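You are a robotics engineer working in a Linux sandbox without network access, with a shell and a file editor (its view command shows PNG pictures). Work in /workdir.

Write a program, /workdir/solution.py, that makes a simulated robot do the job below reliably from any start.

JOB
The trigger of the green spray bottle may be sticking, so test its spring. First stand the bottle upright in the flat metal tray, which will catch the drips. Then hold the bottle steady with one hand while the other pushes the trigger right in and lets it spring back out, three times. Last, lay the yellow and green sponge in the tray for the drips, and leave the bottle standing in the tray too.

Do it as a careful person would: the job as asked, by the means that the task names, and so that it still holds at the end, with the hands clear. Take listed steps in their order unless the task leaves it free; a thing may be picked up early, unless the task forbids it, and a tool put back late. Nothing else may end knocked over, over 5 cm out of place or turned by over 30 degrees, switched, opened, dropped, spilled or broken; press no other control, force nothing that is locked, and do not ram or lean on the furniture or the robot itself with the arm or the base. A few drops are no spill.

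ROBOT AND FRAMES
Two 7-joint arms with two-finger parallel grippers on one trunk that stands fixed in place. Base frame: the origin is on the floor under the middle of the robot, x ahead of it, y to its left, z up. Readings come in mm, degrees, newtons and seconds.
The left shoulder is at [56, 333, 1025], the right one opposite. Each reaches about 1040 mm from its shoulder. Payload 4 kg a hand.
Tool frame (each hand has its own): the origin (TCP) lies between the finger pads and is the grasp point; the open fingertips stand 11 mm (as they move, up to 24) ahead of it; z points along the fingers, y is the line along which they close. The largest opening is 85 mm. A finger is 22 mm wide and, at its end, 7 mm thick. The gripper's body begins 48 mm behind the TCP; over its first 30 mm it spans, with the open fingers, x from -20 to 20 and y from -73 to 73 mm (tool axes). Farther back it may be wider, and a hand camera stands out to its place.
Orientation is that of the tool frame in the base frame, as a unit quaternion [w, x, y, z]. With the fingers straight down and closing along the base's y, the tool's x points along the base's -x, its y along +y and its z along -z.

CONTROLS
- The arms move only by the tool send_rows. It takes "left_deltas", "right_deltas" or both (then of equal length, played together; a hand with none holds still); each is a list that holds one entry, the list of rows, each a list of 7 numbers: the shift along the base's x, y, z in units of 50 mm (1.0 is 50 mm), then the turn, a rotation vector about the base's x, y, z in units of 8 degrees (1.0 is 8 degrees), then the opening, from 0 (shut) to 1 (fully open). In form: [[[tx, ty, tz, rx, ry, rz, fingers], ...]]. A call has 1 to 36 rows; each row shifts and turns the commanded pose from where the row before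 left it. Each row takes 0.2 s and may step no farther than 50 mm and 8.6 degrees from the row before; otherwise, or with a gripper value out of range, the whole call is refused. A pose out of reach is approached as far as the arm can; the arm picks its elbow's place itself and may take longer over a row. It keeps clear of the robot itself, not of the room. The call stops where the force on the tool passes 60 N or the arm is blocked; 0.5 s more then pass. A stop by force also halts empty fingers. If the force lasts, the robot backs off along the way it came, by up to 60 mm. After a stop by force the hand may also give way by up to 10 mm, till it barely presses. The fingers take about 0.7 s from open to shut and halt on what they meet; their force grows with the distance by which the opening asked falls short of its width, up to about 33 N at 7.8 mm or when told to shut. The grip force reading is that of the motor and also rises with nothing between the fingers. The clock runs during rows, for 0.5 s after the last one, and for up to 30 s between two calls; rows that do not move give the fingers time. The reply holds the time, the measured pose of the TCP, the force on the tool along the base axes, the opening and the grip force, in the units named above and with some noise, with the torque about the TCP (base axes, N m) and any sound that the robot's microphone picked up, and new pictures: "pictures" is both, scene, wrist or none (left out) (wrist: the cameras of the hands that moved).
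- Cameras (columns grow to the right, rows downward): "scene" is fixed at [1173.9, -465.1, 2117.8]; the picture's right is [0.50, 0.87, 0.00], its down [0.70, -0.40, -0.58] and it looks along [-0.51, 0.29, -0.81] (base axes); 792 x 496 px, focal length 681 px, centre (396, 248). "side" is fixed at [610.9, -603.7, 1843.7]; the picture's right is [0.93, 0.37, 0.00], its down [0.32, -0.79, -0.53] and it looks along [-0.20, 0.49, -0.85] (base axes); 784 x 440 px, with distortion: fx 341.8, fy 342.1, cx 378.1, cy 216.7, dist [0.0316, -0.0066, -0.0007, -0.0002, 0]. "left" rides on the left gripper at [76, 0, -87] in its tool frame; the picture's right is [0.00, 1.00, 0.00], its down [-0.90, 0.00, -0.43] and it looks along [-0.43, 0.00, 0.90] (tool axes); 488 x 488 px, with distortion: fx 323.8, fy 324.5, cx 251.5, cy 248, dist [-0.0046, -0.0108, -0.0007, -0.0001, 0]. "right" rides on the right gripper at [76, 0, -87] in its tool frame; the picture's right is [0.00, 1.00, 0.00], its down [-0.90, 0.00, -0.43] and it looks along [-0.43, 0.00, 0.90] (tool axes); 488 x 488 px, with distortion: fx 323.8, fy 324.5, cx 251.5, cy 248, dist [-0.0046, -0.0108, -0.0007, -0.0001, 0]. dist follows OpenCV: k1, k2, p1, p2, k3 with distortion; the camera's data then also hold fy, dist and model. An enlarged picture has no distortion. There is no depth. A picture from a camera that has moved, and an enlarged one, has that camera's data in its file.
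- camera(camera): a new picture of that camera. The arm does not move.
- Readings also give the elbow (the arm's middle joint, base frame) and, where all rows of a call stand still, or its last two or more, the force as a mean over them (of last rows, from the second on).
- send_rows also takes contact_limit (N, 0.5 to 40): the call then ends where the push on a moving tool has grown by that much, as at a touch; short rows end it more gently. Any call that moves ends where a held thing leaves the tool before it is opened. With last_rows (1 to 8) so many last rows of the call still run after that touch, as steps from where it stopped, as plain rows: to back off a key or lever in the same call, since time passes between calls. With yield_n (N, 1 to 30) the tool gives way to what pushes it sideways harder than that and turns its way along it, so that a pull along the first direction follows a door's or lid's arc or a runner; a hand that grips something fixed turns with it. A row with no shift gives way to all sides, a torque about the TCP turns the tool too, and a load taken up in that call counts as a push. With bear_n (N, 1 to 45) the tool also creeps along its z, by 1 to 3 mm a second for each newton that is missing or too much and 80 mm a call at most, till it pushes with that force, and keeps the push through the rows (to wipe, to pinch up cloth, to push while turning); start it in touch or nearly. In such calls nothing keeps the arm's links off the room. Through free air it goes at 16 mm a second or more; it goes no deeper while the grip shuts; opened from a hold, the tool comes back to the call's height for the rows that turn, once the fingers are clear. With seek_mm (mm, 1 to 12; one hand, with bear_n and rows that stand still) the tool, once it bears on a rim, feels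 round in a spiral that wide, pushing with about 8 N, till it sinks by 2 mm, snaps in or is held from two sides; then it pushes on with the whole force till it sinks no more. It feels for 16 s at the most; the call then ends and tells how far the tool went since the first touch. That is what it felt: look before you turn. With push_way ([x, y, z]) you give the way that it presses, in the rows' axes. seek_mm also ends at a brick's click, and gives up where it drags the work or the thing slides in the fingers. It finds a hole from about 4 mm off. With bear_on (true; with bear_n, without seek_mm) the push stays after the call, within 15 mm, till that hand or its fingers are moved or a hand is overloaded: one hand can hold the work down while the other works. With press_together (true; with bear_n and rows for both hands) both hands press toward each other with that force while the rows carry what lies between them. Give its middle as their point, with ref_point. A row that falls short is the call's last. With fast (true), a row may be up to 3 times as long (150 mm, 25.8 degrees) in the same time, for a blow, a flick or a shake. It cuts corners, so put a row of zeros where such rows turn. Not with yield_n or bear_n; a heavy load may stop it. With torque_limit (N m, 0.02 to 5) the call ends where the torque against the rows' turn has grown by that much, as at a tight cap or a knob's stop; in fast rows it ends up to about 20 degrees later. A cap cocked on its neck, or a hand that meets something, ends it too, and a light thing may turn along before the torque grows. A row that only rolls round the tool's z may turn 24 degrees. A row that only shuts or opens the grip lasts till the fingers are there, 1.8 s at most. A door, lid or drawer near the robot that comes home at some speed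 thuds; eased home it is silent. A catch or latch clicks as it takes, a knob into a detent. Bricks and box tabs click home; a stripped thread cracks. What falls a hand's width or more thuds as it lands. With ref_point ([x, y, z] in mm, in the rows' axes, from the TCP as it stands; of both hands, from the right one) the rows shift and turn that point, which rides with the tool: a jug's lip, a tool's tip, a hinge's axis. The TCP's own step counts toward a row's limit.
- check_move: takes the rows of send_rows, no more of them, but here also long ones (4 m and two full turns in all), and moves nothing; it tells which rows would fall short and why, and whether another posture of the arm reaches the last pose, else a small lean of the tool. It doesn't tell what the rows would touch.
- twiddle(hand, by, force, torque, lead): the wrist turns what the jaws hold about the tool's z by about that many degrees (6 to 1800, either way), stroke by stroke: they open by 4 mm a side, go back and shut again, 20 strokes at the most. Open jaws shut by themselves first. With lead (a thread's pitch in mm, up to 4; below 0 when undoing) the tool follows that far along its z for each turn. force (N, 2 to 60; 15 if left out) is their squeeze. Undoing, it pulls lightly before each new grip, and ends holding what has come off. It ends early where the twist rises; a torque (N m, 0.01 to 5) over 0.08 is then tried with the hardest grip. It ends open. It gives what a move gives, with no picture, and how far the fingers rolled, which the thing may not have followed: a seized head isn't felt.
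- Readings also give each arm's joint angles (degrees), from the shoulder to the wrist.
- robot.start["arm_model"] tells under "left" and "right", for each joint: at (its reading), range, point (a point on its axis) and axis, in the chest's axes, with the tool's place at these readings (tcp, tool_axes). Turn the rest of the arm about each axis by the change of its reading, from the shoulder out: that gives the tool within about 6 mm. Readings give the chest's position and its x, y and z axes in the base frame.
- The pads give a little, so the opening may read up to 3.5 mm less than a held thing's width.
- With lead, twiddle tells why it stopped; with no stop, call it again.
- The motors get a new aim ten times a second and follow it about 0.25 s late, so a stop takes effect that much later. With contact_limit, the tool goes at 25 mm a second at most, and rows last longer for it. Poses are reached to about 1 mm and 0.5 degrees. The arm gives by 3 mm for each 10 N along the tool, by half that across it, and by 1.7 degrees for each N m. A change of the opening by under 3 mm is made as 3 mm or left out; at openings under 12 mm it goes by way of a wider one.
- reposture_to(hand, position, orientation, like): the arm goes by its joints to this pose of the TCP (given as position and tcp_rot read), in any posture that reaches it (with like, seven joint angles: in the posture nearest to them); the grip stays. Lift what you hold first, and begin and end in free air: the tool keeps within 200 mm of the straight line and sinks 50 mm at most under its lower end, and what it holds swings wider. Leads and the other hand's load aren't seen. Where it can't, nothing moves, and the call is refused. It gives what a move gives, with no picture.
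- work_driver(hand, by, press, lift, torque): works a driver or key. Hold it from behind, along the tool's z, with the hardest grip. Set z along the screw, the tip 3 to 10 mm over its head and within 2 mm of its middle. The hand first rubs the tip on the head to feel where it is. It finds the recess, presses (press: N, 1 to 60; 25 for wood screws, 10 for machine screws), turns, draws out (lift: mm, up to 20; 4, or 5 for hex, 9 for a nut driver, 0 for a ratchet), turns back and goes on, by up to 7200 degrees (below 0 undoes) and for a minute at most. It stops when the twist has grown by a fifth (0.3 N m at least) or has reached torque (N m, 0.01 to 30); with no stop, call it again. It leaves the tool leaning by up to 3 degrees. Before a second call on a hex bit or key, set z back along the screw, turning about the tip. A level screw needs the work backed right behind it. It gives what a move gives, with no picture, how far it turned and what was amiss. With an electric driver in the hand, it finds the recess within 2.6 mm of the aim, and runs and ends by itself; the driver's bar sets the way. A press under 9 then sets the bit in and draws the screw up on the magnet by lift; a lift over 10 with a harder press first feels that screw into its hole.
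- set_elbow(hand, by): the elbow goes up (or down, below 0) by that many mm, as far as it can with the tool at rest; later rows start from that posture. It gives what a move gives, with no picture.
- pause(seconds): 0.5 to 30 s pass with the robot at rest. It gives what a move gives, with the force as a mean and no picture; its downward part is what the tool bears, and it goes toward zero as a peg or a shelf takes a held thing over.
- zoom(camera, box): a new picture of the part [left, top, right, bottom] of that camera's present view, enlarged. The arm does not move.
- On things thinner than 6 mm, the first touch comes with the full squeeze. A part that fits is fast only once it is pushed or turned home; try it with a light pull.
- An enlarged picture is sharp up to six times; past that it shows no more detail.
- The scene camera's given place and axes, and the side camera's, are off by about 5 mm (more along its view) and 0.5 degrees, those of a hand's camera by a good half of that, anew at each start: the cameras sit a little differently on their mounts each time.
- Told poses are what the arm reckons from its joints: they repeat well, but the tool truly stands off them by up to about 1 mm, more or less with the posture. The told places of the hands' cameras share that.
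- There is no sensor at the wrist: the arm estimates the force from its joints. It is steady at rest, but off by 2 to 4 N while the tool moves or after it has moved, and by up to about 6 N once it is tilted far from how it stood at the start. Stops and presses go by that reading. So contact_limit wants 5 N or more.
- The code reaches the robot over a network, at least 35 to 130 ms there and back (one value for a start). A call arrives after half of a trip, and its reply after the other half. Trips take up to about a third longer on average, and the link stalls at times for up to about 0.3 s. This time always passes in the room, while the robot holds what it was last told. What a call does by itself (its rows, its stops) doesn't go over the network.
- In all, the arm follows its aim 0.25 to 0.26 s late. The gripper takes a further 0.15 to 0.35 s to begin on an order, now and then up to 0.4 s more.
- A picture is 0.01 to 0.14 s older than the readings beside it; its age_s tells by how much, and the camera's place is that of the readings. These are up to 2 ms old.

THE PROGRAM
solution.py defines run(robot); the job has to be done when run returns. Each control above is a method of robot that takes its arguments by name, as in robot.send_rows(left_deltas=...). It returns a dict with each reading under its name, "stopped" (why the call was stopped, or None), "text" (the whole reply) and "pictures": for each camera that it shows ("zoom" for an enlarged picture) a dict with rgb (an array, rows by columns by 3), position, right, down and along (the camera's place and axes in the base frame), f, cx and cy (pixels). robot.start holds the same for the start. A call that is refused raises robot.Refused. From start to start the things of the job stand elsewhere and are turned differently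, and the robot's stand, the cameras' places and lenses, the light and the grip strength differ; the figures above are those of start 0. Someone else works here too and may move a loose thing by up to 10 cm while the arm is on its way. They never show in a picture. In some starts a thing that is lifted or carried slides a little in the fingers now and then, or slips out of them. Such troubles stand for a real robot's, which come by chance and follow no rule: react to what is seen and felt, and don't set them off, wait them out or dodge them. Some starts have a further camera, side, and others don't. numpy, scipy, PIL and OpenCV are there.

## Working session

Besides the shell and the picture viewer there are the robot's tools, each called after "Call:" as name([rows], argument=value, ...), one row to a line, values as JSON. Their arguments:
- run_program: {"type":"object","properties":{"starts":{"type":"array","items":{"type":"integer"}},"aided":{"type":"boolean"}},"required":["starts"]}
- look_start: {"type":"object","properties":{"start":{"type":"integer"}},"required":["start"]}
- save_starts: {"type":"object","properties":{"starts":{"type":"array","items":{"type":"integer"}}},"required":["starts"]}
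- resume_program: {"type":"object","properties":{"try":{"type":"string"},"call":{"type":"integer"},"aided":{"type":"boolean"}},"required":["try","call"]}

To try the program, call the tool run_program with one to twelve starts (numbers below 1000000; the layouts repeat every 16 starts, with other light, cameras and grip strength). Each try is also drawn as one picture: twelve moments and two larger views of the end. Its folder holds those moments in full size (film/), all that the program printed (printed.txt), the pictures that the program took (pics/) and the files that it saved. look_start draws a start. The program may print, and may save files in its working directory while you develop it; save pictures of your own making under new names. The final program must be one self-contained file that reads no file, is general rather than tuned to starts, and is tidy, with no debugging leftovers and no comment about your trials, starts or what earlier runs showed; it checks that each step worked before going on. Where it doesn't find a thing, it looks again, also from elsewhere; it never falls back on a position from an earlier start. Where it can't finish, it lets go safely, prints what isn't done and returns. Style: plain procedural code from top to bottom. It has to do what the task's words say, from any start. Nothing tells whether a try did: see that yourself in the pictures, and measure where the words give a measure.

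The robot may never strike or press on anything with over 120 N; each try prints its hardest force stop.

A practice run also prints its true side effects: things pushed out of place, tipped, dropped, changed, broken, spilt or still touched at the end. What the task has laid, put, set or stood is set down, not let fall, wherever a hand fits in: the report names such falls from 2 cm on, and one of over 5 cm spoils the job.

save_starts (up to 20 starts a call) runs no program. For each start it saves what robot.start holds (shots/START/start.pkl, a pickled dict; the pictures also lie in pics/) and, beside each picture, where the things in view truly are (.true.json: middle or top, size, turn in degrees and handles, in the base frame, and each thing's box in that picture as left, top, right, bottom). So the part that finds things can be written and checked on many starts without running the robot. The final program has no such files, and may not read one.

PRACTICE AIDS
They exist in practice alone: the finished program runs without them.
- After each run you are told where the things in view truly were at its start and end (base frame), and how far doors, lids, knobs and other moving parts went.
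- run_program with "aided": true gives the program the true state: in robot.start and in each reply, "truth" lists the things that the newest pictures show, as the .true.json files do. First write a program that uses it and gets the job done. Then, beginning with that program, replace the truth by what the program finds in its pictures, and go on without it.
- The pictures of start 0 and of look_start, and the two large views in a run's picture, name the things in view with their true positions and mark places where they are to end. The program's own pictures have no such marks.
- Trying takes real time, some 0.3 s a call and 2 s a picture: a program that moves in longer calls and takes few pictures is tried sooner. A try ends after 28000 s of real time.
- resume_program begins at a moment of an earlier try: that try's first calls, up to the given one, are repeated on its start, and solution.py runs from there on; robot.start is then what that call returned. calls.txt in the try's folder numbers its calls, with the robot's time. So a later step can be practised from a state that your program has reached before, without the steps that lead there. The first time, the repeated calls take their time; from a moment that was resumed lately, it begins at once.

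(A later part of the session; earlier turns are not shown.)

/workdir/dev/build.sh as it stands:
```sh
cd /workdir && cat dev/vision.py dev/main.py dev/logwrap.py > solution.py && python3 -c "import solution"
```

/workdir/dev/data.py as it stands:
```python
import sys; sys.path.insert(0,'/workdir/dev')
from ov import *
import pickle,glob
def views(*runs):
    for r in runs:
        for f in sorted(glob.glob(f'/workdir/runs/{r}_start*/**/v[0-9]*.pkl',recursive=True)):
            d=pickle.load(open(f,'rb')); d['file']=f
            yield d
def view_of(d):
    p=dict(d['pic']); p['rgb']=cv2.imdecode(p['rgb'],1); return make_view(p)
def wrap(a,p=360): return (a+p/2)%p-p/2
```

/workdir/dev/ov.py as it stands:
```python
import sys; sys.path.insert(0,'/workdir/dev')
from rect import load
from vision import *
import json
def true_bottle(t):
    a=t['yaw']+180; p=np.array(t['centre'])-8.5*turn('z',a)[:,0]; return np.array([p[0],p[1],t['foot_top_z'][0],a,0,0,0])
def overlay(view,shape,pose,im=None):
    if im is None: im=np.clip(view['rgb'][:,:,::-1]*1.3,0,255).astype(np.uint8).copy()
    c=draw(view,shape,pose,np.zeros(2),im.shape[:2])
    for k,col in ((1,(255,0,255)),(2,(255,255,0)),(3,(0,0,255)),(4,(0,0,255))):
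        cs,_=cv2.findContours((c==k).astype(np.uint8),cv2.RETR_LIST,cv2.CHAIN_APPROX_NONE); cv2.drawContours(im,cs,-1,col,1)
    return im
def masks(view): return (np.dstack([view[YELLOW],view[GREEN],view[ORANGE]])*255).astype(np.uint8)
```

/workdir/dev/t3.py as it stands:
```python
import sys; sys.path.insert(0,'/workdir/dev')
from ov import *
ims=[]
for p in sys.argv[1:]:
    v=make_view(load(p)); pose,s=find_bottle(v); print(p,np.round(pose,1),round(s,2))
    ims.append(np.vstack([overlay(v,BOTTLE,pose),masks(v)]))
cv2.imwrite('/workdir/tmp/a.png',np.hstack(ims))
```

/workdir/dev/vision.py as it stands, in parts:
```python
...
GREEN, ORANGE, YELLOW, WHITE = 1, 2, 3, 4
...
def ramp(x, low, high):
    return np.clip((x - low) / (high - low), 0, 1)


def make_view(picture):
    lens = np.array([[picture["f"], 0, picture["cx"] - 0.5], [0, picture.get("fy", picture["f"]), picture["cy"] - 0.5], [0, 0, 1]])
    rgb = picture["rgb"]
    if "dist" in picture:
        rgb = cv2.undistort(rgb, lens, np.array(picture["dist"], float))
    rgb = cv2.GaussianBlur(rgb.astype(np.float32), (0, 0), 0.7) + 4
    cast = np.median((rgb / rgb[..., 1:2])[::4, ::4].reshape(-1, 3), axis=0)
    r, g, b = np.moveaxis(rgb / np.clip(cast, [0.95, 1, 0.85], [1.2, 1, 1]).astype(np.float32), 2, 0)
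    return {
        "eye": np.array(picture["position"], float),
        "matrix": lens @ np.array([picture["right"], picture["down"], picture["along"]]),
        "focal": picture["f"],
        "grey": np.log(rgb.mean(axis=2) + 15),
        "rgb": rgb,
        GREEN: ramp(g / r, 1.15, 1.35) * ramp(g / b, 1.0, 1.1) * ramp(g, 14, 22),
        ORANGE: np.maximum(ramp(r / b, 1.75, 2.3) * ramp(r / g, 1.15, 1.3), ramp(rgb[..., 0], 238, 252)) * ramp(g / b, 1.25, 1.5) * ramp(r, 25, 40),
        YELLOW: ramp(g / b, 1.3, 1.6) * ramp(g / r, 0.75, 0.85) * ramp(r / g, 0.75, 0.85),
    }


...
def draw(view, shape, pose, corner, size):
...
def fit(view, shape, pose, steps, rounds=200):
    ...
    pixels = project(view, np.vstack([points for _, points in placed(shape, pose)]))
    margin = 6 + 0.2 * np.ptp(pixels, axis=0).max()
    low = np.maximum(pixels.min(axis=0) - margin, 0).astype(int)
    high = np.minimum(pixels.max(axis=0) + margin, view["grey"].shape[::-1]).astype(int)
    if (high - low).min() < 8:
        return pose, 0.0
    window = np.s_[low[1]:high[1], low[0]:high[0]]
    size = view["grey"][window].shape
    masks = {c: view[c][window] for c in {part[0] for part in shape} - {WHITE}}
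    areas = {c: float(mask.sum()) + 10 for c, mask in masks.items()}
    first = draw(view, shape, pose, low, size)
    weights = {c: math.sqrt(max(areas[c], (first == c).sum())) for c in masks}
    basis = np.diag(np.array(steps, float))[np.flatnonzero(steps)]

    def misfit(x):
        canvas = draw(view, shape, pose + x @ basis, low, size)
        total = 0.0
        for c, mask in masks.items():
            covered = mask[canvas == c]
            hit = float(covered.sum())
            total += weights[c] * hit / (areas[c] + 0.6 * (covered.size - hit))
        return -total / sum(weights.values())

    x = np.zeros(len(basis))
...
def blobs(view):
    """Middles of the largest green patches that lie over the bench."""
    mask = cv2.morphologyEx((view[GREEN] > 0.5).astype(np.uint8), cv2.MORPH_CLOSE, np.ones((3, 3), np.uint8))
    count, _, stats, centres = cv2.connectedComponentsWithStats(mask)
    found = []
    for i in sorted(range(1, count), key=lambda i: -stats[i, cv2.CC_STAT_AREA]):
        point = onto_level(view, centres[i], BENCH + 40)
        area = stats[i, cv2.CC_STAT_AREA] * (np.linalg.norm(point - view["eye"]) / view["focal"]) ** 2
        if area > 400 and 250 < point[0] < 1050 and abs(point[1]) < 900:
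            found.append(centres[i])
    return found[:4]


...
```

```bash
cd /workdir && python3 dev/digest.py 012; grep -h "angle" runs/012_start*/printed.txt | cut -c1-80; cut -c1-200 runs/012_start19/printed.txt | sed -E 's/ q\[[^]]*\]//' | grep -v "press " | head -150
```

```text
012_start0 peaks [20.0, 20.0, 20.0] F 18.6 touch [27.6, 27.0] chg 0 grasps 2 1 #47slide35 #150Smoved466 | The job is done.
012_start13 peaks [20.0, 20.0, 20.0] F 21.5 touch [27.0, 25.8, 26.5] chg 0 grasps 2 1 #49slide34 #152Smoved412 | The job is done.
012_start19 peaks [20.0, 20.0, 20.0] F 20.1 touch [30.5, 31.1, 31.2] chg 0 grasps 2 1 #52slide36 #161Smoved347 | The job is done.
012_start20 peaks [20.0, 20.0, 20.0] F 23.0 touch [31.5, 30.4, 30.8] chg 0 grasps 2 1 #50slide35 #159Smoved282 | The job is done.
#82 camera right trigger_angle<press_trigger B(541,162,864 -89 t0) g20.0 T(544,8
angle in 38.16844058685034
    B(539,162,864 -90 t1) g-0.0 T(544,80 -90) S(556,-467,876)#84 camera right tr
angle out 1.6873206760822015
#101 camera right trigger_angle<press_trigger B(541,163,864 -89 t0) g20.0 T(544,
angle in 28.937267138130423
    B(539,160,864 -90 t1) g-0.0 T(544,80 -90) S(556,-467,876)#103 camera right t
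angle out 1.6908542604503225
#119 camera right trigger_angle<press_trigger B(541,162,864 -89 t0) g20.0 T(544,
angle in 28.812347902888966
    B(539,160,864 -90 t0) g-0.0 T(544,80 -90) S(556,-467,876)#121 camera right t
angle out 2.094515862894724
#85 camera right trigger_angle<press_trigger B(552,140,864 -90 t1) g20.0 T(584,5
angle in 28.240675597031945
    B(549,137,864 -91 t1) g-0.0 T(584,56 -88) S(800,-346,876)#87 camera right tr
angle out 3.8978704315809054
#103 camera right trigger_angle<press_trigger B(551,140,864 -90 t0) g20.0 T(584,
angle in 28.361007973611006
    B(549,138,864 -91 t0) g-0.0 T(584,56 -88) S(800,-346,876)#105 camera right t
angle out 4.585208465284362
#121 camera right trigger_angle<press_trigger B(551,140,864 -90 t0) g20.0 T(584,
angle in 28.971735290110356
    B(549,137,864 -91 t0) g-0.0 T(584,56 -88) S(800,-346,876)#123 camera right t
angle out 4.834245077322664
#89 camera right trigger_angle<press_trigger B(544,67,864 -89 t1) g20.0 T(548,-2
angle in 39.12839806009929
    B(542,66,864 -90 t0) g-0.0 T(548,-20 -90) S(548,-443,876)#91 camera right tr
angle out 2.219573367556089
#109 camera right trigger_angle<press_trigger B(544,68,864 -89 t1) g20.0 T(548,-
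angle in 31.229477044432755
    B(542,66,864 -90 t0) g-0.0 T(548,-20 -90) S(548,-443,876)#111 camera right t
angle out 4.243587457073012
#129 camera right trigger_angle<press_trigger B(544,67,864 -89 t1) g20.0 T(548,-
angle in 37.33265186750202
    B(542,66,864 -90 t0) g-0.0 T(548,-20 -90) S(548,-443,876)#131 camera right t
angle out 2.944304884377722
#87 camera right trigger_angle<press_trigger B(541,165,864 -91 t0) g20.0 T(532,8
angle in 40.63447758122069
    B(539,162,864 -92 t0) g-0.0 T(532,80 -90) S(612,-269,876)#89 camera right tr
angle out 0.004257935053736617
#108 camera right trigger_angle<press_trigger B(542,165,864 -91 t0) g20.0 T(532,
angle in 28.57079844321295
    B(540,162,864 -92 t0) g-0.0 T(532,80 -90) S(612,-269,876)#110 camera right t
angle out 1.4597747381202115
#128 camera right trigger_angle<press_trigger B(541,164,864 -91 t0) g20.0 T(532,
angle in 26.806621977046525
    B(539,162,864 -92 t0) g-0.0 T(532,80 -90) S(612,-269,876)#130 camera right t
angle out 2.1699617136936125
start B(524,467,860 -36 t0) g-0.0 T(548,-20 -90) S(548,-443,876)
#2 t1.4 move<rise<do_job l [276, 602, 1190] w85.2 g0.0 F[0.0, 0.4, -1.4] B(524,467,860 -36 t0) g-0.0 T(548,-20 -90) S(548,-443,876) 
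#4 t2.3 move<rise<do_job r [363, -98, 1190] w85.2 g0.0 F[0.7, 0.2, 0.0] B(524,467,860 -36 t0) g-0.0 T(548,-20 -90) S(548,-443,876) 
    find_bottle (array([532.7, 434.2, 860. , 321.3,   0. ,   0. ,   0. ]), 0.815359427240538)
    find_bottle (array([532. , 454.5, 860. , -36.8,   0. ,   0. ,   0. ]), 0.7837959004339232)
#5 t14.1 swing_to<perch<search l [379, 402, 1260] w85.2 g0.2 F[0.9, 1.8, -1.1] B(524,467,860 -36 t0) g-0.0 T(548,-20 -90) S(548,-443,876) 
#6 camera left search<locate B(524,467,860 -36 t0) g-0.0 T(548,-20 -90) S(548,-443,876)
    find_bottle (array([523.9, 471.3, 860. , 324.4,   0. ,   0. ,   0. ]), 0.8591930211899732)
    find_tray (array([550. , -42.5]), np.float64(90.0), 0.43224331736564636)
#7 t23.0 swing_to<perch<locate_tray r [356, -157, 1260] w85.2 g0.1 F[-1.5, 2.2, -1.2] B(524,467,860 -36 t0) g-0.0 T(548,-20 -90) S(548,-443,876) 
#8 camera right see_tray<locate_tray B(524,467,860 -36 t0) g-0.0 T(548,-20 -90) S(548,-443,876)
    find_tray (array([547.5, -15. ]), np.float64(90.0), 0.33985161781311035)
#9 t24.0 swing_to<perch<locate_tray r [359, -137, 1260] w85.2 g0.0 F[-2.1, 0.9, 0.0] B(524,467,860 -36 t0) g-0.0 T(548,-20 -90) S(548,-443,876) 
#10 camera right see_tray<locate_tray B(524,467,860 -36 t0) g-0.0 T(548,-20 -90) S(548,-443,876)
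    find_tray (array([547.5, -20. ]), np.float64(90.0), 0.32707324624061584)
#18 t27.1 move<take_head<stand_bottle l [489, 422, 1127] w85.2 g0.1 F[-1.2, -0.4, -0.5] B(524,467,860 -36 t0) g-0.0 T(548,-20 -90) S(548,-443,876) 
#19 camera left refit_bottle<take_head B(524,467,860 -36 t0) g-0.0 T(548,-20 -90) S(548,-443,876)
    fit (array([525.8, 467.9, 860. , 323.6,   0. ,   0. ,   0. ]), 0.8944951646483655)
#20 t28.2 move<take_head<stand_bottle l [525, 469, 1118] w85.2 g0.0 F[-0.7, 1.5, -0.6] B(524,467,860 -36 t0) g-0.0 T(548,-20 -90) S(548,-443,876) 
#21 t31.5 move<take_head<stand_bottle l [526, 467, 1047] w85.2 g0.0 F[-0.2, 1.0, 1.2] B(524,467,860 -36 t0) g-0.0 T(548,-20 -90) S(548,-443,876) 
#22 camera left refit_bottle<take_head B(524,467,860 -36 t0) g-0.0 T(548,-20 -90) S(548,-443,876)
    fit (array([526.8, 468.2, 860. , 322.8,   0. ,   0. ,   0. ]), 0.8923126009468924)
#23 t33.7 set_jaws<take_head<stand_bottle l [526, 467, 1047] w32.9 g38.8 F[-0.5, 0.6, 1.4] B(525,468,860 -36 t1) g-0.0 T(548,-20 -90) S(548,-443,876) 
#24 t35.1 move<stand_bottle<do_job l [526, 468, 1087] w32.9 g38.9 F[0.7, 1.3, -8.2] B(524,469,899 -36 t1) g-0.0 T(548,-20 -90) S(548,-443,876) 
#26 t36.4 rest<carry<stand_bottle r [359, -138, 1260] w85.2 g0.1 F[-1.2, 2.7, -0.2] B(525,469,899 -36 t1) g-0.0 T(548,-20 -90) S(548,-443,876) 
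#27 t38.1 move<carry<stand_bottle l [528, 438, 1087] w32.9 g38.8 F[1.1, 2.7, -6.3] B(526,438,899 -31 t1) g-0.0 T(548,-20 -90) S(548,-443,876) 
#28 t39.8 move<carry<stand_bottle l [530, 409, 1086] w32.9 g39.1 F[1.2, 1.7, -7.0] B(528,410,898 -27 t1) g-0.0 T(548,-20 -90) S(548,-443,876) 
#29 t41.6 move<carry<stand_bottle l [531, 379, 1087] w32.9 g39.0 F[0.3, 1.8, -8.0] B(529,379,899 -22 t1) g-0.0 T(548,-20 -90) S(548,-443,876) 
#30 t43.3 move<carry<stand_bottle l [533, 348, 1087] w32.9 g38.2 F[0.2, 2.1, -6.0] B(531,348,899 -17 t1) g-0.0 T(548,-20 -90) S(548,-443,876) 
#31 t45.0 move<carry<stand_bottle l [535, 319, 1086] w32.9 g38.9 F[-0.6, 1.8, -5.8] B(533,319,899 -13 t1) g-0.0 T(548,-20 -90) S(548,-443,876) 
#32 t46.8 move<carry<stand_bottle l [536, 290, 1088] w32.9 g38.8 F[-0.9, 2.9, -5.9] B(535,289,900 -8 t1) g-0.0 T(548,-20 -90) S(548,-443,876) 
#33 t48.5 move<carry<stand_bottle l [538, 260, 1086] w32.9 g38.8 F[0.1, 1.8, -6.0] B(538,260,899 -4 t0) g-0.0 T(548,-20 -90) S(548,-443,876) 
#34 t50.2 move<carry<stand_bottle l [541, 230, 1087] w32.9 g39.1 F[-0.2, 1.3, -6.3] B(540,230,900 0 t1) g-0.0 T(548,-20 -90) S(548,-443,876) 
#35 camera right see_tray<stand_bottle B(540,230,900 0 t1) g-0.0 T(548,-20 -90) S(548,-443,876)
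    find_tray (array([547.5, -15. ]), np.float64(90.0), 0.334587037563324)
#37 t51.7 rest<carry<stand_bottle r [359, -138, 1260] w85.2 g0.0 F[-1.6, 2.3, -0.4] B(540,230,900 0 t1) g-0.0 T(548,-20 -90) S(548,-443,876) 
#38 t53.3 move<carry<stand_bottle l [540, 203, 1087] w32.9 g38.3 F[-0.8, 1.3, -6.0] B(538,203,900 0 t1) g-0.0 T(548,-20 -90) S(548,-443,876) 
#39 t54.9 move<carry<stand_bottle l [540, 178, 1087] w32.9 g39.0 F[0.0, 1.8, -5.6] B(538,177,899 0 t1) g-0.0 T(548,-20 -90) S(548,-443,876) 
#40 t56.5 move<carry<stand_bottle l [541, 150, 1088] w32.9 g38.6 F[-0.1, 2.5, -4.9] B(540,149,901 0 t1) g-0.0 T(548,-20 -90) S(548,-443,876) 
#41 t58.1 move<carry<stand_bottle l [540, 124, 1087] w32.9 g38.9 F[0.4, 1.5, -7.4] B(539,124,899 1 t1) g-0.0 T(548,-20 -90) S(548,-443,876) 
#42 t59.9 move<carry<stand_bottle l [540, 96, 1087] w32.9 g38.6 F[-0.6, 2.7, -5.8] B(540,96,900 0 t1) g-0.0 T(548,-20 -90) S(548,-443,876) 
#43 t61.5 move<carry<stand_bottle l [540, 70, 1087] w32.9 g38.3 F[0.6, 1.3, -5.7] B(538,70,900 0 t1) g-0.0 T(548,-20 -90) S(548,-443,876) 
#44 camera right see_tray<stand_bottle B(538,70,900 0 t1) g-0.0 T(548,-20 -90) S(548,-443,876)
    find_tray (array([547.5, -20. ]), np.float64(90.0), 0.28697654604911804)
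#46 t63.0 rest<carry<stand_bottle r [359, -138, 1260] w85.2 g0.0 F[-1.5, 2.3, -0.5] B(538,70,900 0 t1) g-0.0 T(548,-20 -90) S(548,-443,876) 
#47 t64.1 move<carry<stand_bottle l [541, 69, 1087] w32.9 g38.8 F[-0.3, 1.7, -7.7] B(540,69,900 -22 t1) g-0.0 T(548,-20 -90) S(548,-443,876) 
#48 t65.5 move<carry<stand_bottle l [539, 67, 1087] w32.9 g38.4 F[0.9, -0.2, -6.5] B(538,68,900 -44 t0) g-0.0 T(548,-20 -90) S(548,-443,876) 
#49 t66.6 move<carry<stand_bottle l [540, 67, 1087] w32.9 g39.1 F[0.1, 1.0, -6.4] B(539,68,900 -67 t1) g-0.0 T(548,-20 -90) S(548,-443,876) 
#50 t67.8 move<carry<stand_bottle l [540, 65, 1087] w32.9 g38.6 F[-0.2, 0.8, -6.4] B(540,66,900 -90 t1) g-0.0 T(548,-20 -90) S(548,-443,876) 
#51 camera right see_tray<stand_bottle B(540,66,900 -90 t1) g-0.0 T(548,-20 -90) S(548,-443,876)
    find_tray (array([547.5, -15. ]), np.float64(90.0), 0.2926981747150421)
#52 t70.6 move<lower<stand_bottle l [540, 65, 1051] w32.9 g38.7 F[1.2, 0.7, -5.9] B(540,66,864 -89 t0) g-0.0 T(548,-20 -90) S(548,-443,876) stopped in row 10 (left hand):
#53 t72.3 set_jaws<let_go<stand_bottle l [541, 64, 1051] w85.2 g0.0 F[0.2, 2.7, -2.6] B(540,66,864 -90 t0) g-0.0 T(548,-20 -90) S(548,-443,876) 
#54 t73.9 move<let_go<stand_bottle l [540, 64, 1131] w85.2 g0.1 F[-0.4, 1.8, -2.3] B(540,66,864 -90 t0) g-0.0 T(548,-20 -90) S(548,-443,876) 
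#56 t74.8 move<travel<stand_bottle l [479, 64, 1130] w85.2 g0.1 F[-0.2, 0.9, -0.8] B(540,66,864 -90 t0) g-0.0 T(548,-20 -90) S(548,-443,876) 
#57 camera left refit_bottle<stand_bottle B(540,66,864 -90 t0) g-0.0 T(548,-20 -90) S(548,-443,876)
    fit (array([541.6,  65.1, 864. , 269.4,   0. ,   0. ,   0. ]), 0.8430821343108948)
#58 camera right see_tray<locate_tray B(540,66,864 -90 t0) g-0.0 T(548,-20 -90) S(548,-443,876)
    find_tray (array([547.5, -15. ]), np.float64(90.0), 0.2763403058052063)
#62 t76.1 move<take_head<test_trigger l [482, 66, 1131] w85.2 g0.0 F[-0.1, 0.3, -0.4] B(540,66,864 -90 t0) g-0.0 T(548,-20 -90) S(548,-443,876) 
#63 camera left refit_bottle<take_head B(540,66,864 -90 t0) g-0.0 T(548,-20 -90) S(548,-443,876)
    fit (array([542.3,  65.5, 864. , 269.5,   0. ,   0. ,   0. ]), 0.8559102616663501)
#64 t77.1 move<take_head<test_trigger l [543, 65, 1121] w85.2 g0.1 F[-0.8, -0.6, -2.6] B(540,66,864 -90 t0) g-0.0 T(548,-20 -90) S(548,-443,876) 
#65 t80.5 move<take_head<test_trigger l [542, 65, 1051] w85.2 g0.0 F[-0.4, 0.7, -0.7] B(540,66,864 -90 t0) g-0.0 T(548,-20 -90) S(548,-443,876) 
#66 camera left refit_bottle<take_head B(540,66,864 -90 t0) g-0.0 T(548,-20 -90) S(548,-443,876)
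    fit (array([543.6,  64.7, 864. , 267.2,   0. ,   0. ,   0. ]), 0.8850687831051157)
#67 t82.8 set_jaws<take_head<test_trigger l [542, 65, 1051] w32.9 g38.7 F[-0.3, 0.2, -0.4] B(541,66,864 -90 t0) g-0.0 T(548,-20 -90) S(548,-443,876) 
#68 t84.4 set_jaws<test_trigger<do_job r [359, -138, 1260] w0.0 g30.9 F[-1.3, 1.9, -0.6] B(541,66,864 -90 t0) g-0.0 T(548,-20 -90) S(548,-443,876) 
#70 t87.8 move<travel<test_trigger r [541, -124, 1059] w0.0 g30.5 F[-0.1, 2.0, -0.1] B(541,66,864 -90 t0) g-0.0 T(548,-20 -90) S(548,-443,876) 
#71 t89.2 move<test_trigger<do_job r [541, -34, 1028] w0.0 g30.4 F[0.0, 1.1, 1.9] B(541,66,864 -90 t0) g-0.0 T(548,-20 -90) S(548,-443,876) 
#89 camera right trigger_angle<press_trigger B(544,67,864 -89 t1) g20.0 T(548,-20 -90) S(548,-443,876)
    fit (array([546.1,  65.1, 866.2, 269.5,   0. ,   0. ,  39.1]), 0.8609169809145768)
angle in 39.12839806009929
    B(542,66,864 -90 t0) g-0.0 T(548,-20 -90) S(548,-443,876)#91 camera right trigger_angle<press_trigger B(542,66,864 -90 t0) g-0.0 T(548,-20 -90) S(548,-443,876)
    fit (array([544.8,  60. , 863.8, 269.5,   0. ,   0. ,   2.2]), 0.9064596354343846)
angle out 2.219573367556089
#109 camera right trigger_angle<press_trigger B(544,68,864 -89 t1) g20.0 T(548,-20 -90) S(548,-443,876)
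    fit (array([545.8,  67.3, 866.3, 269.5,   0. ,   0. ,  31.2]), 0.8724197630298829)
angle in 31.229477044432755
    B(542,66,864 -90 t0) g-0.0 T(548,-20 -90) S(548,-443,876)#111 camera right trigger_angle<press_trigger B(542,66,864 -90 t0) g-0.0 T(548,-20 -90) S(548,-443,876)
    fit (array([545.7,  58.9, 863.4, 269.5,   0. ,   0. ,   4.2]), 0.91383500478765)
angle out 4.243587457073012
#129 camera right trigger_angle<press_trigger B(544,67,864 -89 t1) g20.0 T(548,-20 -90) S(548,-443,876)
    fit (array([545.7,  66.5, 866.8, 269.5,   0. ,   0. ,  37.3]), 0.8697858045441492)
angle in 37.33265186750202
    B(542,66,864 -90 t0) g-0.0 T(548,-20 -90) S(548,-443,876)#131 camera right trigger_angle<press_trigger B(542,66,864 -90 t0) g-0.0 T(548,-20 -90) S(548,-443,876)
    fit (array([545.2,  60.5, 864.3, 269.5,   0. ,   0. ,   2.9]), 0.9106851064004592)
angle out 2.944304884377722
#132 t132.5 move<test_trigger<do_job r [541, -125, 1058] w0.0 g30.8 F[-0.7, 2.9, 1.0] B(542,66,864 -90 t0) g-0.0 T(548,-20 -90) S(548,-443,876) 
#133 t134.2 set_jaws<test_trigger<do_job r [541, -125, 1058] w85.2 g0.0 F[-1.6, 2.5, 1.1] B(542,66,864 -90 t0) g-0.0 T(548,-20 -90) S(548,-443,876) 
#134 t135.8 set_jaws<let_go<test_trigger l [542, 66, 1052] w85.2 g0.1 F[-1.8, -0.4, -0.9] B(541,66,864 -90 t0) g-0.0 T(548,-20 -90) S(548,-443,876) 
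#135 t137.3 move<let_go<test_trigger l [542, 65, 1130] w85.2 g0.0 F[-0.2, 0.9, -2.7] B(541,66,864 -90 t0) g-0.0 T(548,-20 -90) S(548,-443,876) 
   check: left hand would fall short: row 1 (row 1: joint 6 at its end (1 is at the shoulder); short by 6.0 mm and 0.0 degrees; no clear pos
#138 t138.3 move<rise<perch l [503, 86, 1191] w85.2 g0.0 F[-0.1, 0.5, -1.8] B(541,66,864 -90 t0) g-0.0 T(548,-20 -90) S(548,-443,876) 
#139 t141.9 swing_to<perch<do_job l [364, 115, 1260] w85.2 g0.0 F[1.7, 0.4, 0.6] B(541,66,864 -90 t0) g-0.0 T(548,-20 -90) S(548,-443,876) 
    find_sponge (array([ 549. , -459.2,  876. ,   54.8,    0. ,    0. ,    0. ]), 0.8317956140058588)
    find_sponge (array([ 554.1, -450.4,  876. ,   57. ,    0. ,    0. ,    0. ]), 0.8288377163740722)
#141 t145.7 move<rise<perch r [541, -124, 1190] w85.2 g0.0 F[-0.5, 1.5, -0.7] B(541,66,864 -90 t0) g-0.0 T(548,-20 -90) S(548,-443,876) 
#142 t150.6 swing_to<perch<search r [376, -416, 1260] w85.2 g0.0 F[-0.9, 0.7, -0.1] B(541,66,864 -90 t0) g-0.0 T(548,-20 -90) S(548,-443,876) 
#143 camera right search<locate B(541,66,864 -90 t0) g-0.0 T(548,-20 -90) S(548,-443,876)
    find_sponge (array([ 550.3, -442. ,  876. ,   56.1,    0. ,    0. ,    0. ]), 0.9135659258576854)
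#144 camera left see_tray<locate_tray B(541,66,864 -90 t0) g-0.0 T(548,-20 -90) S(548,-443,876)
    find_tray (array([550., -15.]), np.float64(90.0), 0.32807135581970215)
#149 t155.0 move<take_sponge<lay_sponge r [522, -484, 1121] w85.2 g0.1 F[-1.0, 1.4, 0.2] B(541,66,864 -90 t0) g-0.0 T(548,-20 -90) S(548,-443,876) 
#150 t156.1 move<take_sponge<lay_sponge r [523, -483, 1020] w85.2 g0.0 F[-2.0, 0.8, 1.0] B(541,66,864 -90 t0) g-0.0 T(548,-20 -90) S(548,-443,876) 
#151 camera right refit_sponge<take_sponge B(541,66,864 -90 t0) g-0.0 T(548,-20 -90) S(548,-443,876)
    fit (array([ 549.2, -439.6,  876. ,   56.8,    0. ,    0. ,    0. ]), 0.8668878731398266)
#152 t157.3 move<take_sponge<lay_sponge r [536, -456, 941] w85.2 g0.0 F[-1.1, 0.3, 1.8] B(541,66,864 -90 t0) g-0.0 T(548,-20 -90) S(548,-443,876) 
#153 camera right refit_sponge<take_sponge B(541,66,864 -90 t0) g-0.0 T(548,-20 -90) S(548,-443,876)
    fit (array([ 547.8, -438.3,  876. ,   56.9,    0. ,    0. ,    0. ]), 0.8470133375793678)
#154 t158.2 move<take_sponge<lay_sponge r [538, -455, 937] w85.2 g0.1 F[0.2, 1.2, 2.1] B(541,66,864 -90 t0) g-0.0 T(548,-20 -90) S(548,-443,876) 
#155 t160.8 move<take_sponge<lay_sponge r [546, -440, 890] w85.2 g0.0 F[-1.0, 0.4, 1.4] B(541,66,864 -90 t0) g-0.0 T(548,-20 -90) S(548,-443,876) 
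#156 t162.3 set_jaws<take_sponge<lay_sponge r [546, -440, 892] w45.1 g7.4 F[-1.7, 0.4, 3.7] B(541,66,864 -90 t0) g-0.0 T(548,-20 -90) S(546,-441,876) 
#157 t163.6 move<carry_sponge<lay_sponge r [547, -439, 928] w44.9 g5.7 F[-0.4, 1.7, -1.1] B(541,66,864 -90 t0) g-0.0 T(548,-20 -90) S(547,-439,908) 
#158 camera left carry_sponge<lay_sponge B(541,66,864 -90 t0) g-0.0 T(548,-20 -90) S(547,-439,908)
#159 camera left see_tray<carry_sponge B(541,66,864 -90 t0) g-0.0 T(548,-20 -90) S(547,-439,907)
    find_tray (array([550., -15.]), np.float64(90.0), 0.3316947817802429)
    find_bottle (array([545.4,  68.6, 860. , 269.5,   0. ,   0. ,   0. ]), 0.7052186778109902)
#161 t170.3 move<travel<carry_sponge r [538, -92, 930] w44.9 g5.4 F[-1.3, -0.3, 0.7] B(541,66,864 -90 t0) g-0.0 T(548,-20 -90) S(538,-92,909) 
#162 camera left carry_sponge<lay_sponge B(541,66,864 -90 t0) g-0.0 T(548,-20 -90) S(538,-92,909)
#163 camera left see_tray<carry_sponge B(541,66,864 -90 t0) g-0.0 T(548,-20 -90) S(538,-92,909)
    find_tray (array([550., -15.]), np.float64(90.0), 0.15914615988731384)
    find_bottle (array([545.4,  67.9, 860. , 270.2,   0. ,   0. ,   0. ]), 0.7038120039252259)
#164 t176.2 move<carry_sponge<lay_sponge r [538, -91, 895] w45.1 g7.3 F[-0.9, -0.3, 6.4] B(541,66,864 -90 t0) g-0.0 T(548,-20 -90) S(538,-92,880) 
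#165 t178.3 set_jaws<let_go<carry_sponge r [538, -92, 896] w84.8 g0.0 F[-0.1, 0.3, 0.9] B(541,66,864 -90 t0) g-0.0 T(548,-20 -90) S(537,-91,880) 
#166 t179.7 move<let_go<carry_sponge r [510, -93, 969] w84.8 g0.2 F[-1.1, 0.2, -0.9] B(541,66,864 -90 t0) g-0.0 T(548,-20 -90) S(537,-91,880) 
#168 t181.5 move<rise<perch r [509, -93, 1189] w84.8 g0.1 F[-1.4, -0.5, -0.4] B(541,66,864 -90 t0) g-0.0 T(548,-20 -90) S(537,-91,880) 
#169 t184.6 swing_to<perch<search r [351, -186, 1260] w84.8 g0.1 F[0.1, 0.8, -1.3] B(541,66,864 -90 t0) g-0.0 T(548,-20 -90) S(537,-91,880) 
#170 camera right search<lay_sponge B(541,66,864 -90 t0) g-0.0 T(548,-20 -90) S(537,-91,880)
    find_sponge (array([538. , -87.1, 876. ,   0.5,   0. ,   0. ,   0. ]), 0.8975866453188872)
#171 camera left see_tray<locate_tray B(541,66,864 -90 t0) g-0.0 T(548,-20 -90) S(537,-91,880)
    find_tray (array([550., -15.]), np.float64(90.0), 0.2810315787792206)
#172 t187.7 swing_to<perch<search l [345, 174, 1260] w85.2 g0.0 F[0.5, 0.4, 0.3] B(541,66,864 -90 t0) g-0.0 T(548,-20 -90) S(537,-91,880) 
#173 camera left search<do_job B(541,66,864 -90 t0) g-0.0 T(548,-20 -90) S(537,-91,880)
    find_bottle (array([544.8,  67.1, 860. ,  63.5,   0. ,   0. ,   0. ]), 0.5979052048430399)
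The job is done.
END                                                                                                                                                                                                     
```

View /workdir/runs/012_start19/film.png

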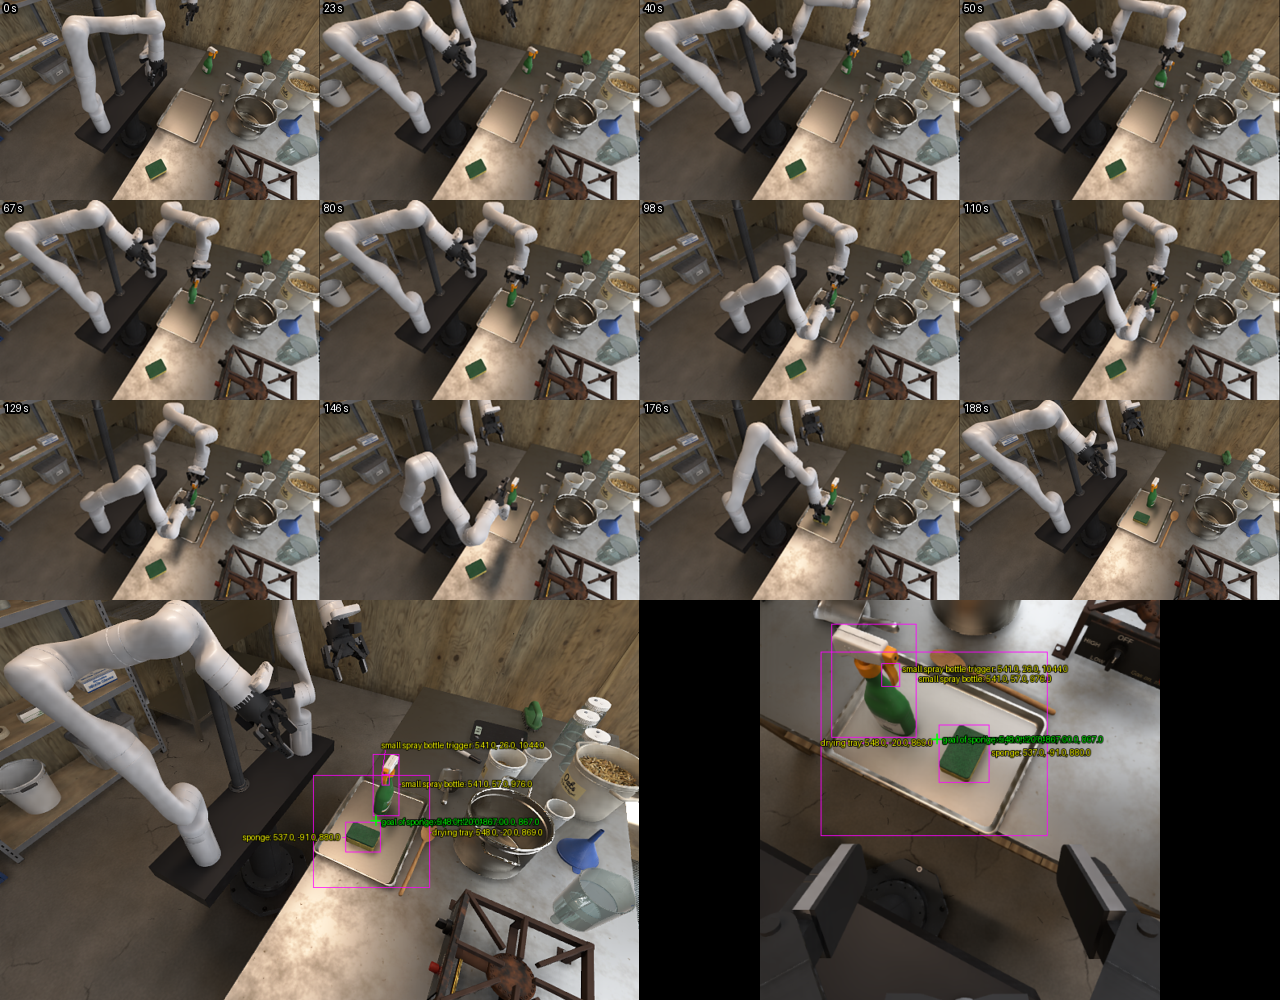

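```bash
cd /workdir && cat dev/t6.py dev/t5.py; grep -h "find_bottle" runs/012_start*/printed.txt | cut -c1-120; ls runs/012_start19 | head -40
```

```text
from data import *
ims=[]
for f in sys.argv[1:]:
    d=pickle.load(open('/workdir/runs/'+f,'rb')); v=view_of(d); tb=true_bottle(d['truth']['small spray bottle'])
    p,s=fit(v,BOTTLE,tb,[4,4,0,4,0,0,0]); print(f,np.round(p-tb,1),round(s,2))
    ims.append(np.vstack([overlay(v,BOTTLE,p),masks(v)]))
cv2.imwrite('/workdir/tmp/a.png',np.hstack(ims))
from data import *
from multiprocessing import Pool
import collections
cv2.setNumThreads(1)
def job(d):
    v=view_of(d); out=[]
    c=d['chain']
    if c[0]=='refit_bottle' or c[:2]==['search','stand_bottle']:
        tb=true_bottle(d['truth']['small spray bottle'])
        if c[0]=='search': p,s=find_bottle(v)
        else: p,s=fit(v,BOTTLE,tb+[3,-3,0,3,0,0,0],[4,4,0,4,0,0,0])
        h=v['eye'][2]-860
        ws=find_sponge(v)
        ws=ws[1] if ws[0] is not None and np.linalg.norm(ws[0][:2]-tb[:2])<200 else 0
        e=turn('z',-tb[3])[:2,:2]@(p[:2]-tb[:2])
        nozzle=(v['eye']-tb[:3])@turn('z',tb[3])[:,0]>0
        return ('B',c[0],'far' if h>400 else 'pre' if h>310 else 'at', 'noz' if nozzle and h<400 else ''),[*e,wrap(p[3]-tb[3]),s,ws],d['file']
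    if c[0]=='take_sponge' or c[:2]==['search','lay_sponge']:
        t=np.array(d['truth']['sponge']['centre']); p,s=find_sponge(v); h=v['eye'][2]-860
        wb=find_bottle(v); wb=wb[1] if wb[0] is not None and np.linalg.norm(wb[0][:2]-t[:2])<100 else 0
        return ('S',c[0],'far' if h>400 else 'pre' if h>220 else 'at',''),[*(p[:2]-t[:2]),0,s,wb],d['file']
with Pool(2) as p: R=[r for r in p.map(job,list(views(*sys.argv[1:]))) if r]
G=collections.defaultdict(list)
for k,e,f in R: G[k].append((e,f))
np.set_printoptions(precision=2,suppress=True,linewidth=200)
for k,l in sorted(G.items()):
    E=np.array([e for e,f in l]); print(k,len(l),'\n  mean',E.mean(0),'sd',E.std(0),'\n  min',E.min(0),'max',E.max(0), min(l,key=lambda x:x[0][3])[1].split('runs/')[1])
    find_bottle (array([589.1, 459.5, 860. , 176.6,   0. ,   0. ,   0. ]), 0.8299669508227417)
    find_bottle (array([584.6, 447.9, 860. , 176. ,   0. ,   0. ,   0. ]), 0.787164032224956)
    find_bottle (array([589.7, 465.3, 860. , 176.4,   0. ,   0. ,   0. ]), 0.8724071047087484)
    find_bottle (array([545. , 159.8, 860. , 270.9,   0. ,   0. ,   0. ]), 0.749022147340842)
    find_bottle (array([545.2, 159.9, 860. , 269.8,   0. ,   0. ,   0. ]), 0.7594118419382854)
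    find_bottle (array([544.7, 160. , 860. , 270.3,   0. ,   0. ,   0. ]), 0.6390564630174785)
    find_bottle (array([616.9, 439.2, 860. ,  11.2,   0. ,   0. ,   0. ]), 0.8246931327533339)
    find_bottle (array([633.6, 424. , 860. ,   9.3,   0. ,   0. ,   0. ]), 0.7240517616573214)
    find_bottle (array([629. , 417.8, 860. ,  10.2,   0. ,   0. ,   0. ]), 0.7232262440539274)
    find_bottle (array([546.3, 137.4, 860. , 268.7,   0. ,   0. ,   0. ]), 0.7741889776411633)
    find_bottle (array([546.2, 137.4, 860. , 270.1,   0. ,   0. ,   0. ]), 0.7753050812169663)
    find_bottle (array([545.8, 138. , 860. ,  92.6,   0. ,   0. ,   0. ]), 0.6066832779295827)
    find_bottle (array([532.7, 434.2, 860. , 321.3,   0. ,   0. ,   0. ]), 0.815359427240538)
    find_bottle (array([532. , 454.5, 860. , -36.8,   0. ,   0. ,   0. ]), 0.7837959004339232)
    find_bottle (array([523.9, 471.3, 860. , 324.4,   0. ,   0. ,   0. ]), 0.8591930211899732)
    find_bottle (array([545.4,  68.6, 860. , 269.5,   0. ,   0. ,   0. ]), 0.7052186778109902)
    find_bottle (array([545.4,  67.9, 860. , 270.2,   0. ,   0. ,   0. ]), 0.7038120039252259)
    find_bottle (array([544.8,  67.1, 860. ,  63.5,   0. ,   0. ,   0. ]), 0.5979052048430399)
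    find_bottle (array([557.3, 505.4, 860. ,  -8.4,   0. ,   0. ,   0. ]), 0.7793044466109257)
    find_bottle (array([569.7, 497. , 860. ,  -7.3,   0. ,   0. ,   0. ]), 0.8681083835635164)
    find_bottle (array([558.3, 506.1, 860. ,  -5.5,   0. ,   0. ,   0. ]), 0.8128814607835919)
    find_bottle (array([542.9, 160.9, 860. , 270.7,   0. ,   0. ,   0. ]), 0.7557463066466118)
    find_bottle (array([542.9, 161. , 860. , 270.9,   0. ,   0. ,   0. ]), 0.7655921838595936)
    find_bottle (array([542.4, 160.7, 860. , 268.1,   0. ,   0. ,   0. ]), 0.6002920264007471)
calls.txt
film
film.png
pics
printed.txt
solution.py
v006.pkl
v008.pkl
v010.pkl
v019.pkl
v022.pkl
v035.pkl
v044.pkl
v051.pkl
v057.pkl
v058.pkl
v063.pkl
v066.pkl
v089.pkl
v091.pkl
v109.pkl
v111.pkl
v129.pkl
v131.pkl
v143.pkl
v144.pkl
v151.pkl
v153.pkl
v158.pkl
v159.pkl
v162.pkl
v163.pkl
v170.pkl
v171.pkl
v173.pkl
```

```bash
cd /workdir && python3 dev/t6.py 012_start19/v173.pkl 012_start13/v165.pkl 012_start19/v089.pkl 012_start19/v091.pkl
```

```text
012_start19/v173.pkl [2.6 4.1 0.  1.3 0.  0.  0. ] 0.55
012_start13/v165.pkl [-5.2  1.4  0.   1.1  0.   0.   0. ] 0.57
012_start19/v089.pkl [ 3.  -5.2  0.   3.4  0.   0.   0. ] 0.83
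012_start19/v091.pkl [ 2.9 -7.3  0.   1.1  0.   0.   0. ] 0.91
```

View /workdir/tmp/a.png

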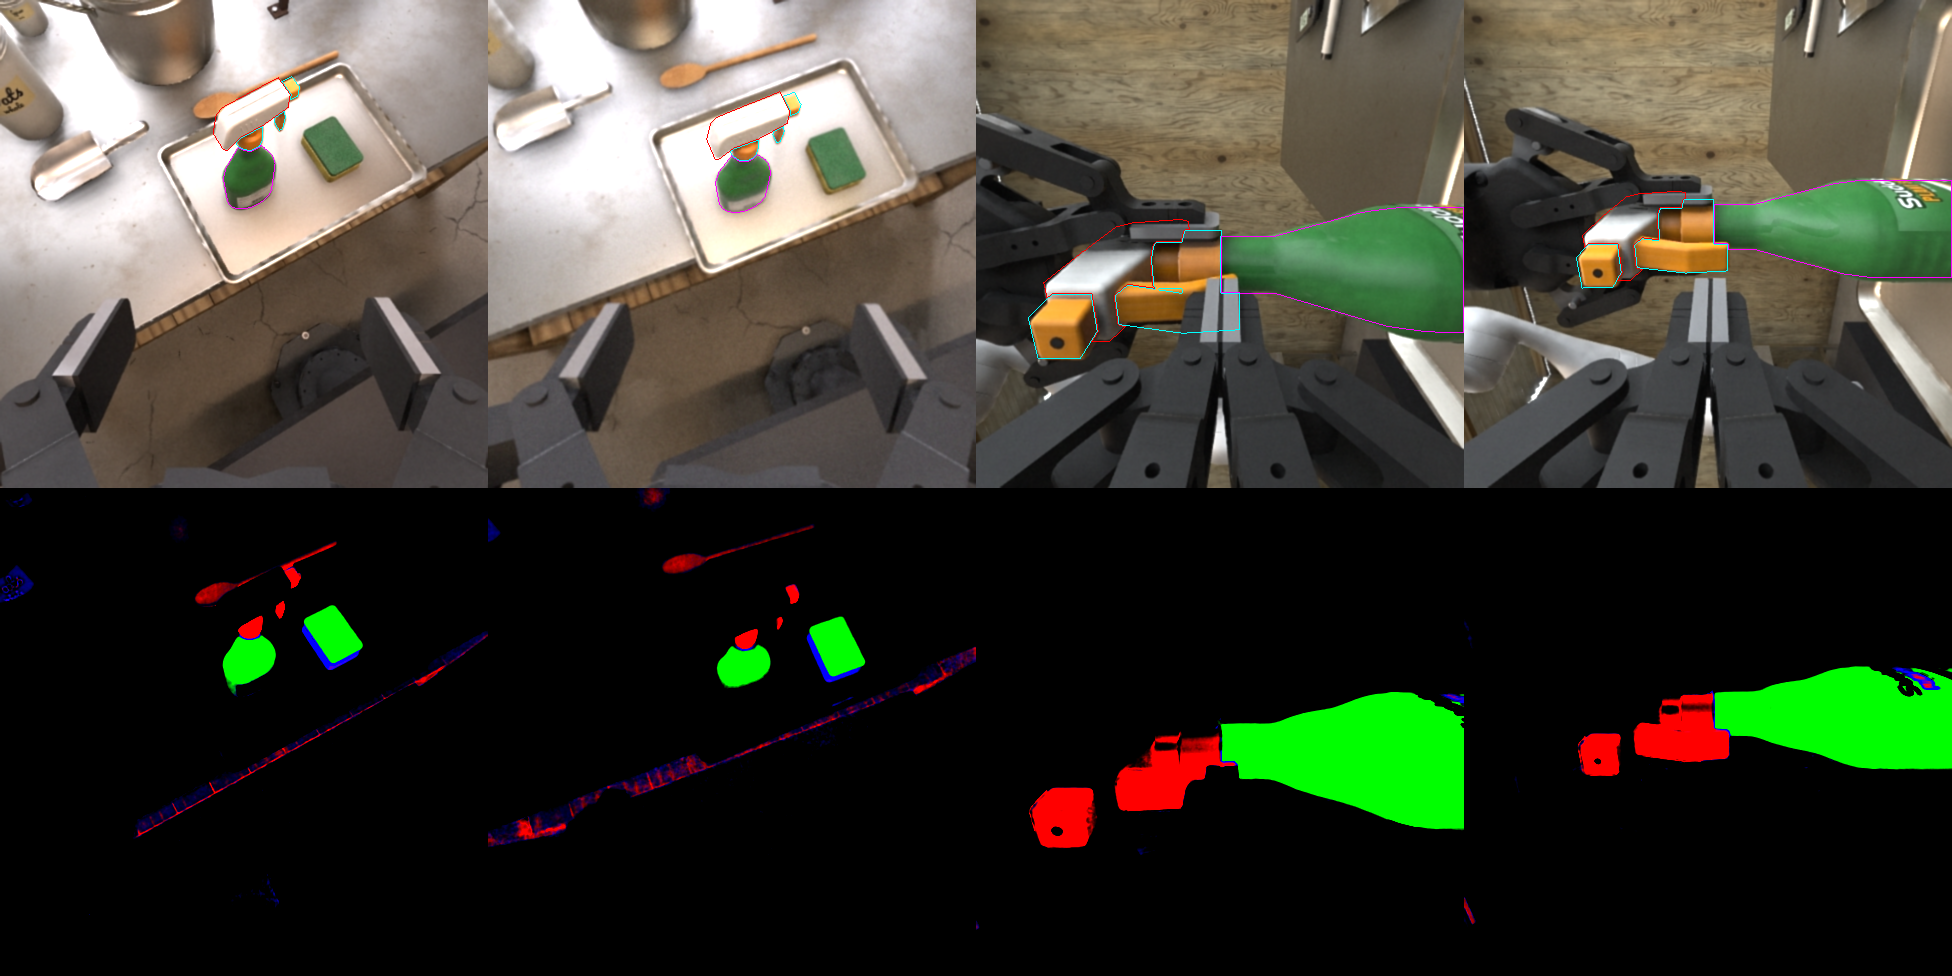

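```bash
cd /workdir && python3 - <<'E'
s=open('dev/vision.py').read()
s=s.replace('''    return {
        "eye"''','''    green = ramp(g / r, 1.15, 1.35) * ramp(g / b, 1.0, 1.1) * ramp(g, 14, 22)
    return {
        "eye"''')
s=s.replace('''        GREEN: ramp(g / r, 1.15, 1.35) * ramp(g / b, 1.0, 1.1) * ramp(g, 14, 22),
''','''        "patches": cv2.connectedComponentsWithStats(cv2.morphologyEx((green > 0.5).astype(np.uint8), cv2.MORPH_CLOSE, np.ones((3, 3), np.uint8))),
        GREEN: green,
''')
s=s.replace('''    masks = {c: view[c][window] for c in {part[0] for part in shape} - {WHITE}}
    areas = {c: float(mask.sum()) + 10 for c, mask in masks.items()}
    first = draw(view, shape, pose, low, size)
''','''    first = draw(view, shape, pose, low, size)
    patches = view["patches"][1][window]
    masks = {c: view[c][window] for c in {part[0] for part in shape} - {WHITE}}
    masks[GREEN] = masks[GREEN] * np.isin(patches, np.append(patches[first == GREEN], 0))
    areas = {c: float(mask.sum()) + 10 for c, mask in masks.items()}
''')
s=s.replace('''    mask = cv2.morphologyEx((view[GREEN] > 0.5).astype(np.uint8), cv2.MORPH_CLOSE, np.ones((3, 3), np.uint8))
    count, _, stats, centres = cv2.connectedComponentsWithStats(mask)
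''','''    count, _, stats, centres = view["patches"]
''')
open('dev/vision.py','w').write(s)
E
python3 dev/t6.py 012_start19/v173.pkl 012_start13/v165.pkl 012_start0/v162.pkl 012_start20/v171.pkl; python3 dev/t3.py runs/009_start0/pics/040_left runs/009_start0/pics/047_left runs/009_start0/pics/048_right runs/009_start13/pics/046_left; tail -3 runs/009_start0/printed.txt | cut -c1-200
```

```text
012_start19/v173.pkl [2.6 4.1 0.  0.3 0.  0.  0. ] 0.71
012_start13/v165.pkl [-5.2  1.3  0.   1.2  0.   0.   0. ] 0.67
012_start0/v162.pkl [ 3.   0.5  0.  -0.   0.   0.   0. ] 0.72
012_start20/v171.pkl [0.9 0.4 0.  0.6 0.  0.  0. ] 0.68
runs/009_start0/pics/040_left [536.5 272.6 906.1 272.4  87.2  18.1   0. ] 0.91
runs/009_start0/pics/047_left [547.  228.2 860.  316.7   0.    0.    0. ] 0.85
runs/009_start0/pics/048_right [545.3 291.5 879.7 273.2  90.5   4.6   0. ] 0.79
runs/009_start13/pics/046_left [588.4 229.2 860.  311.5   0.    0.    0. ] 0.7
    find_bottle (array([532. , 164.7, 860. , 326.5,   0. ,   0. ,   0. ]), 0.3933527997563924)
stood None
END
```

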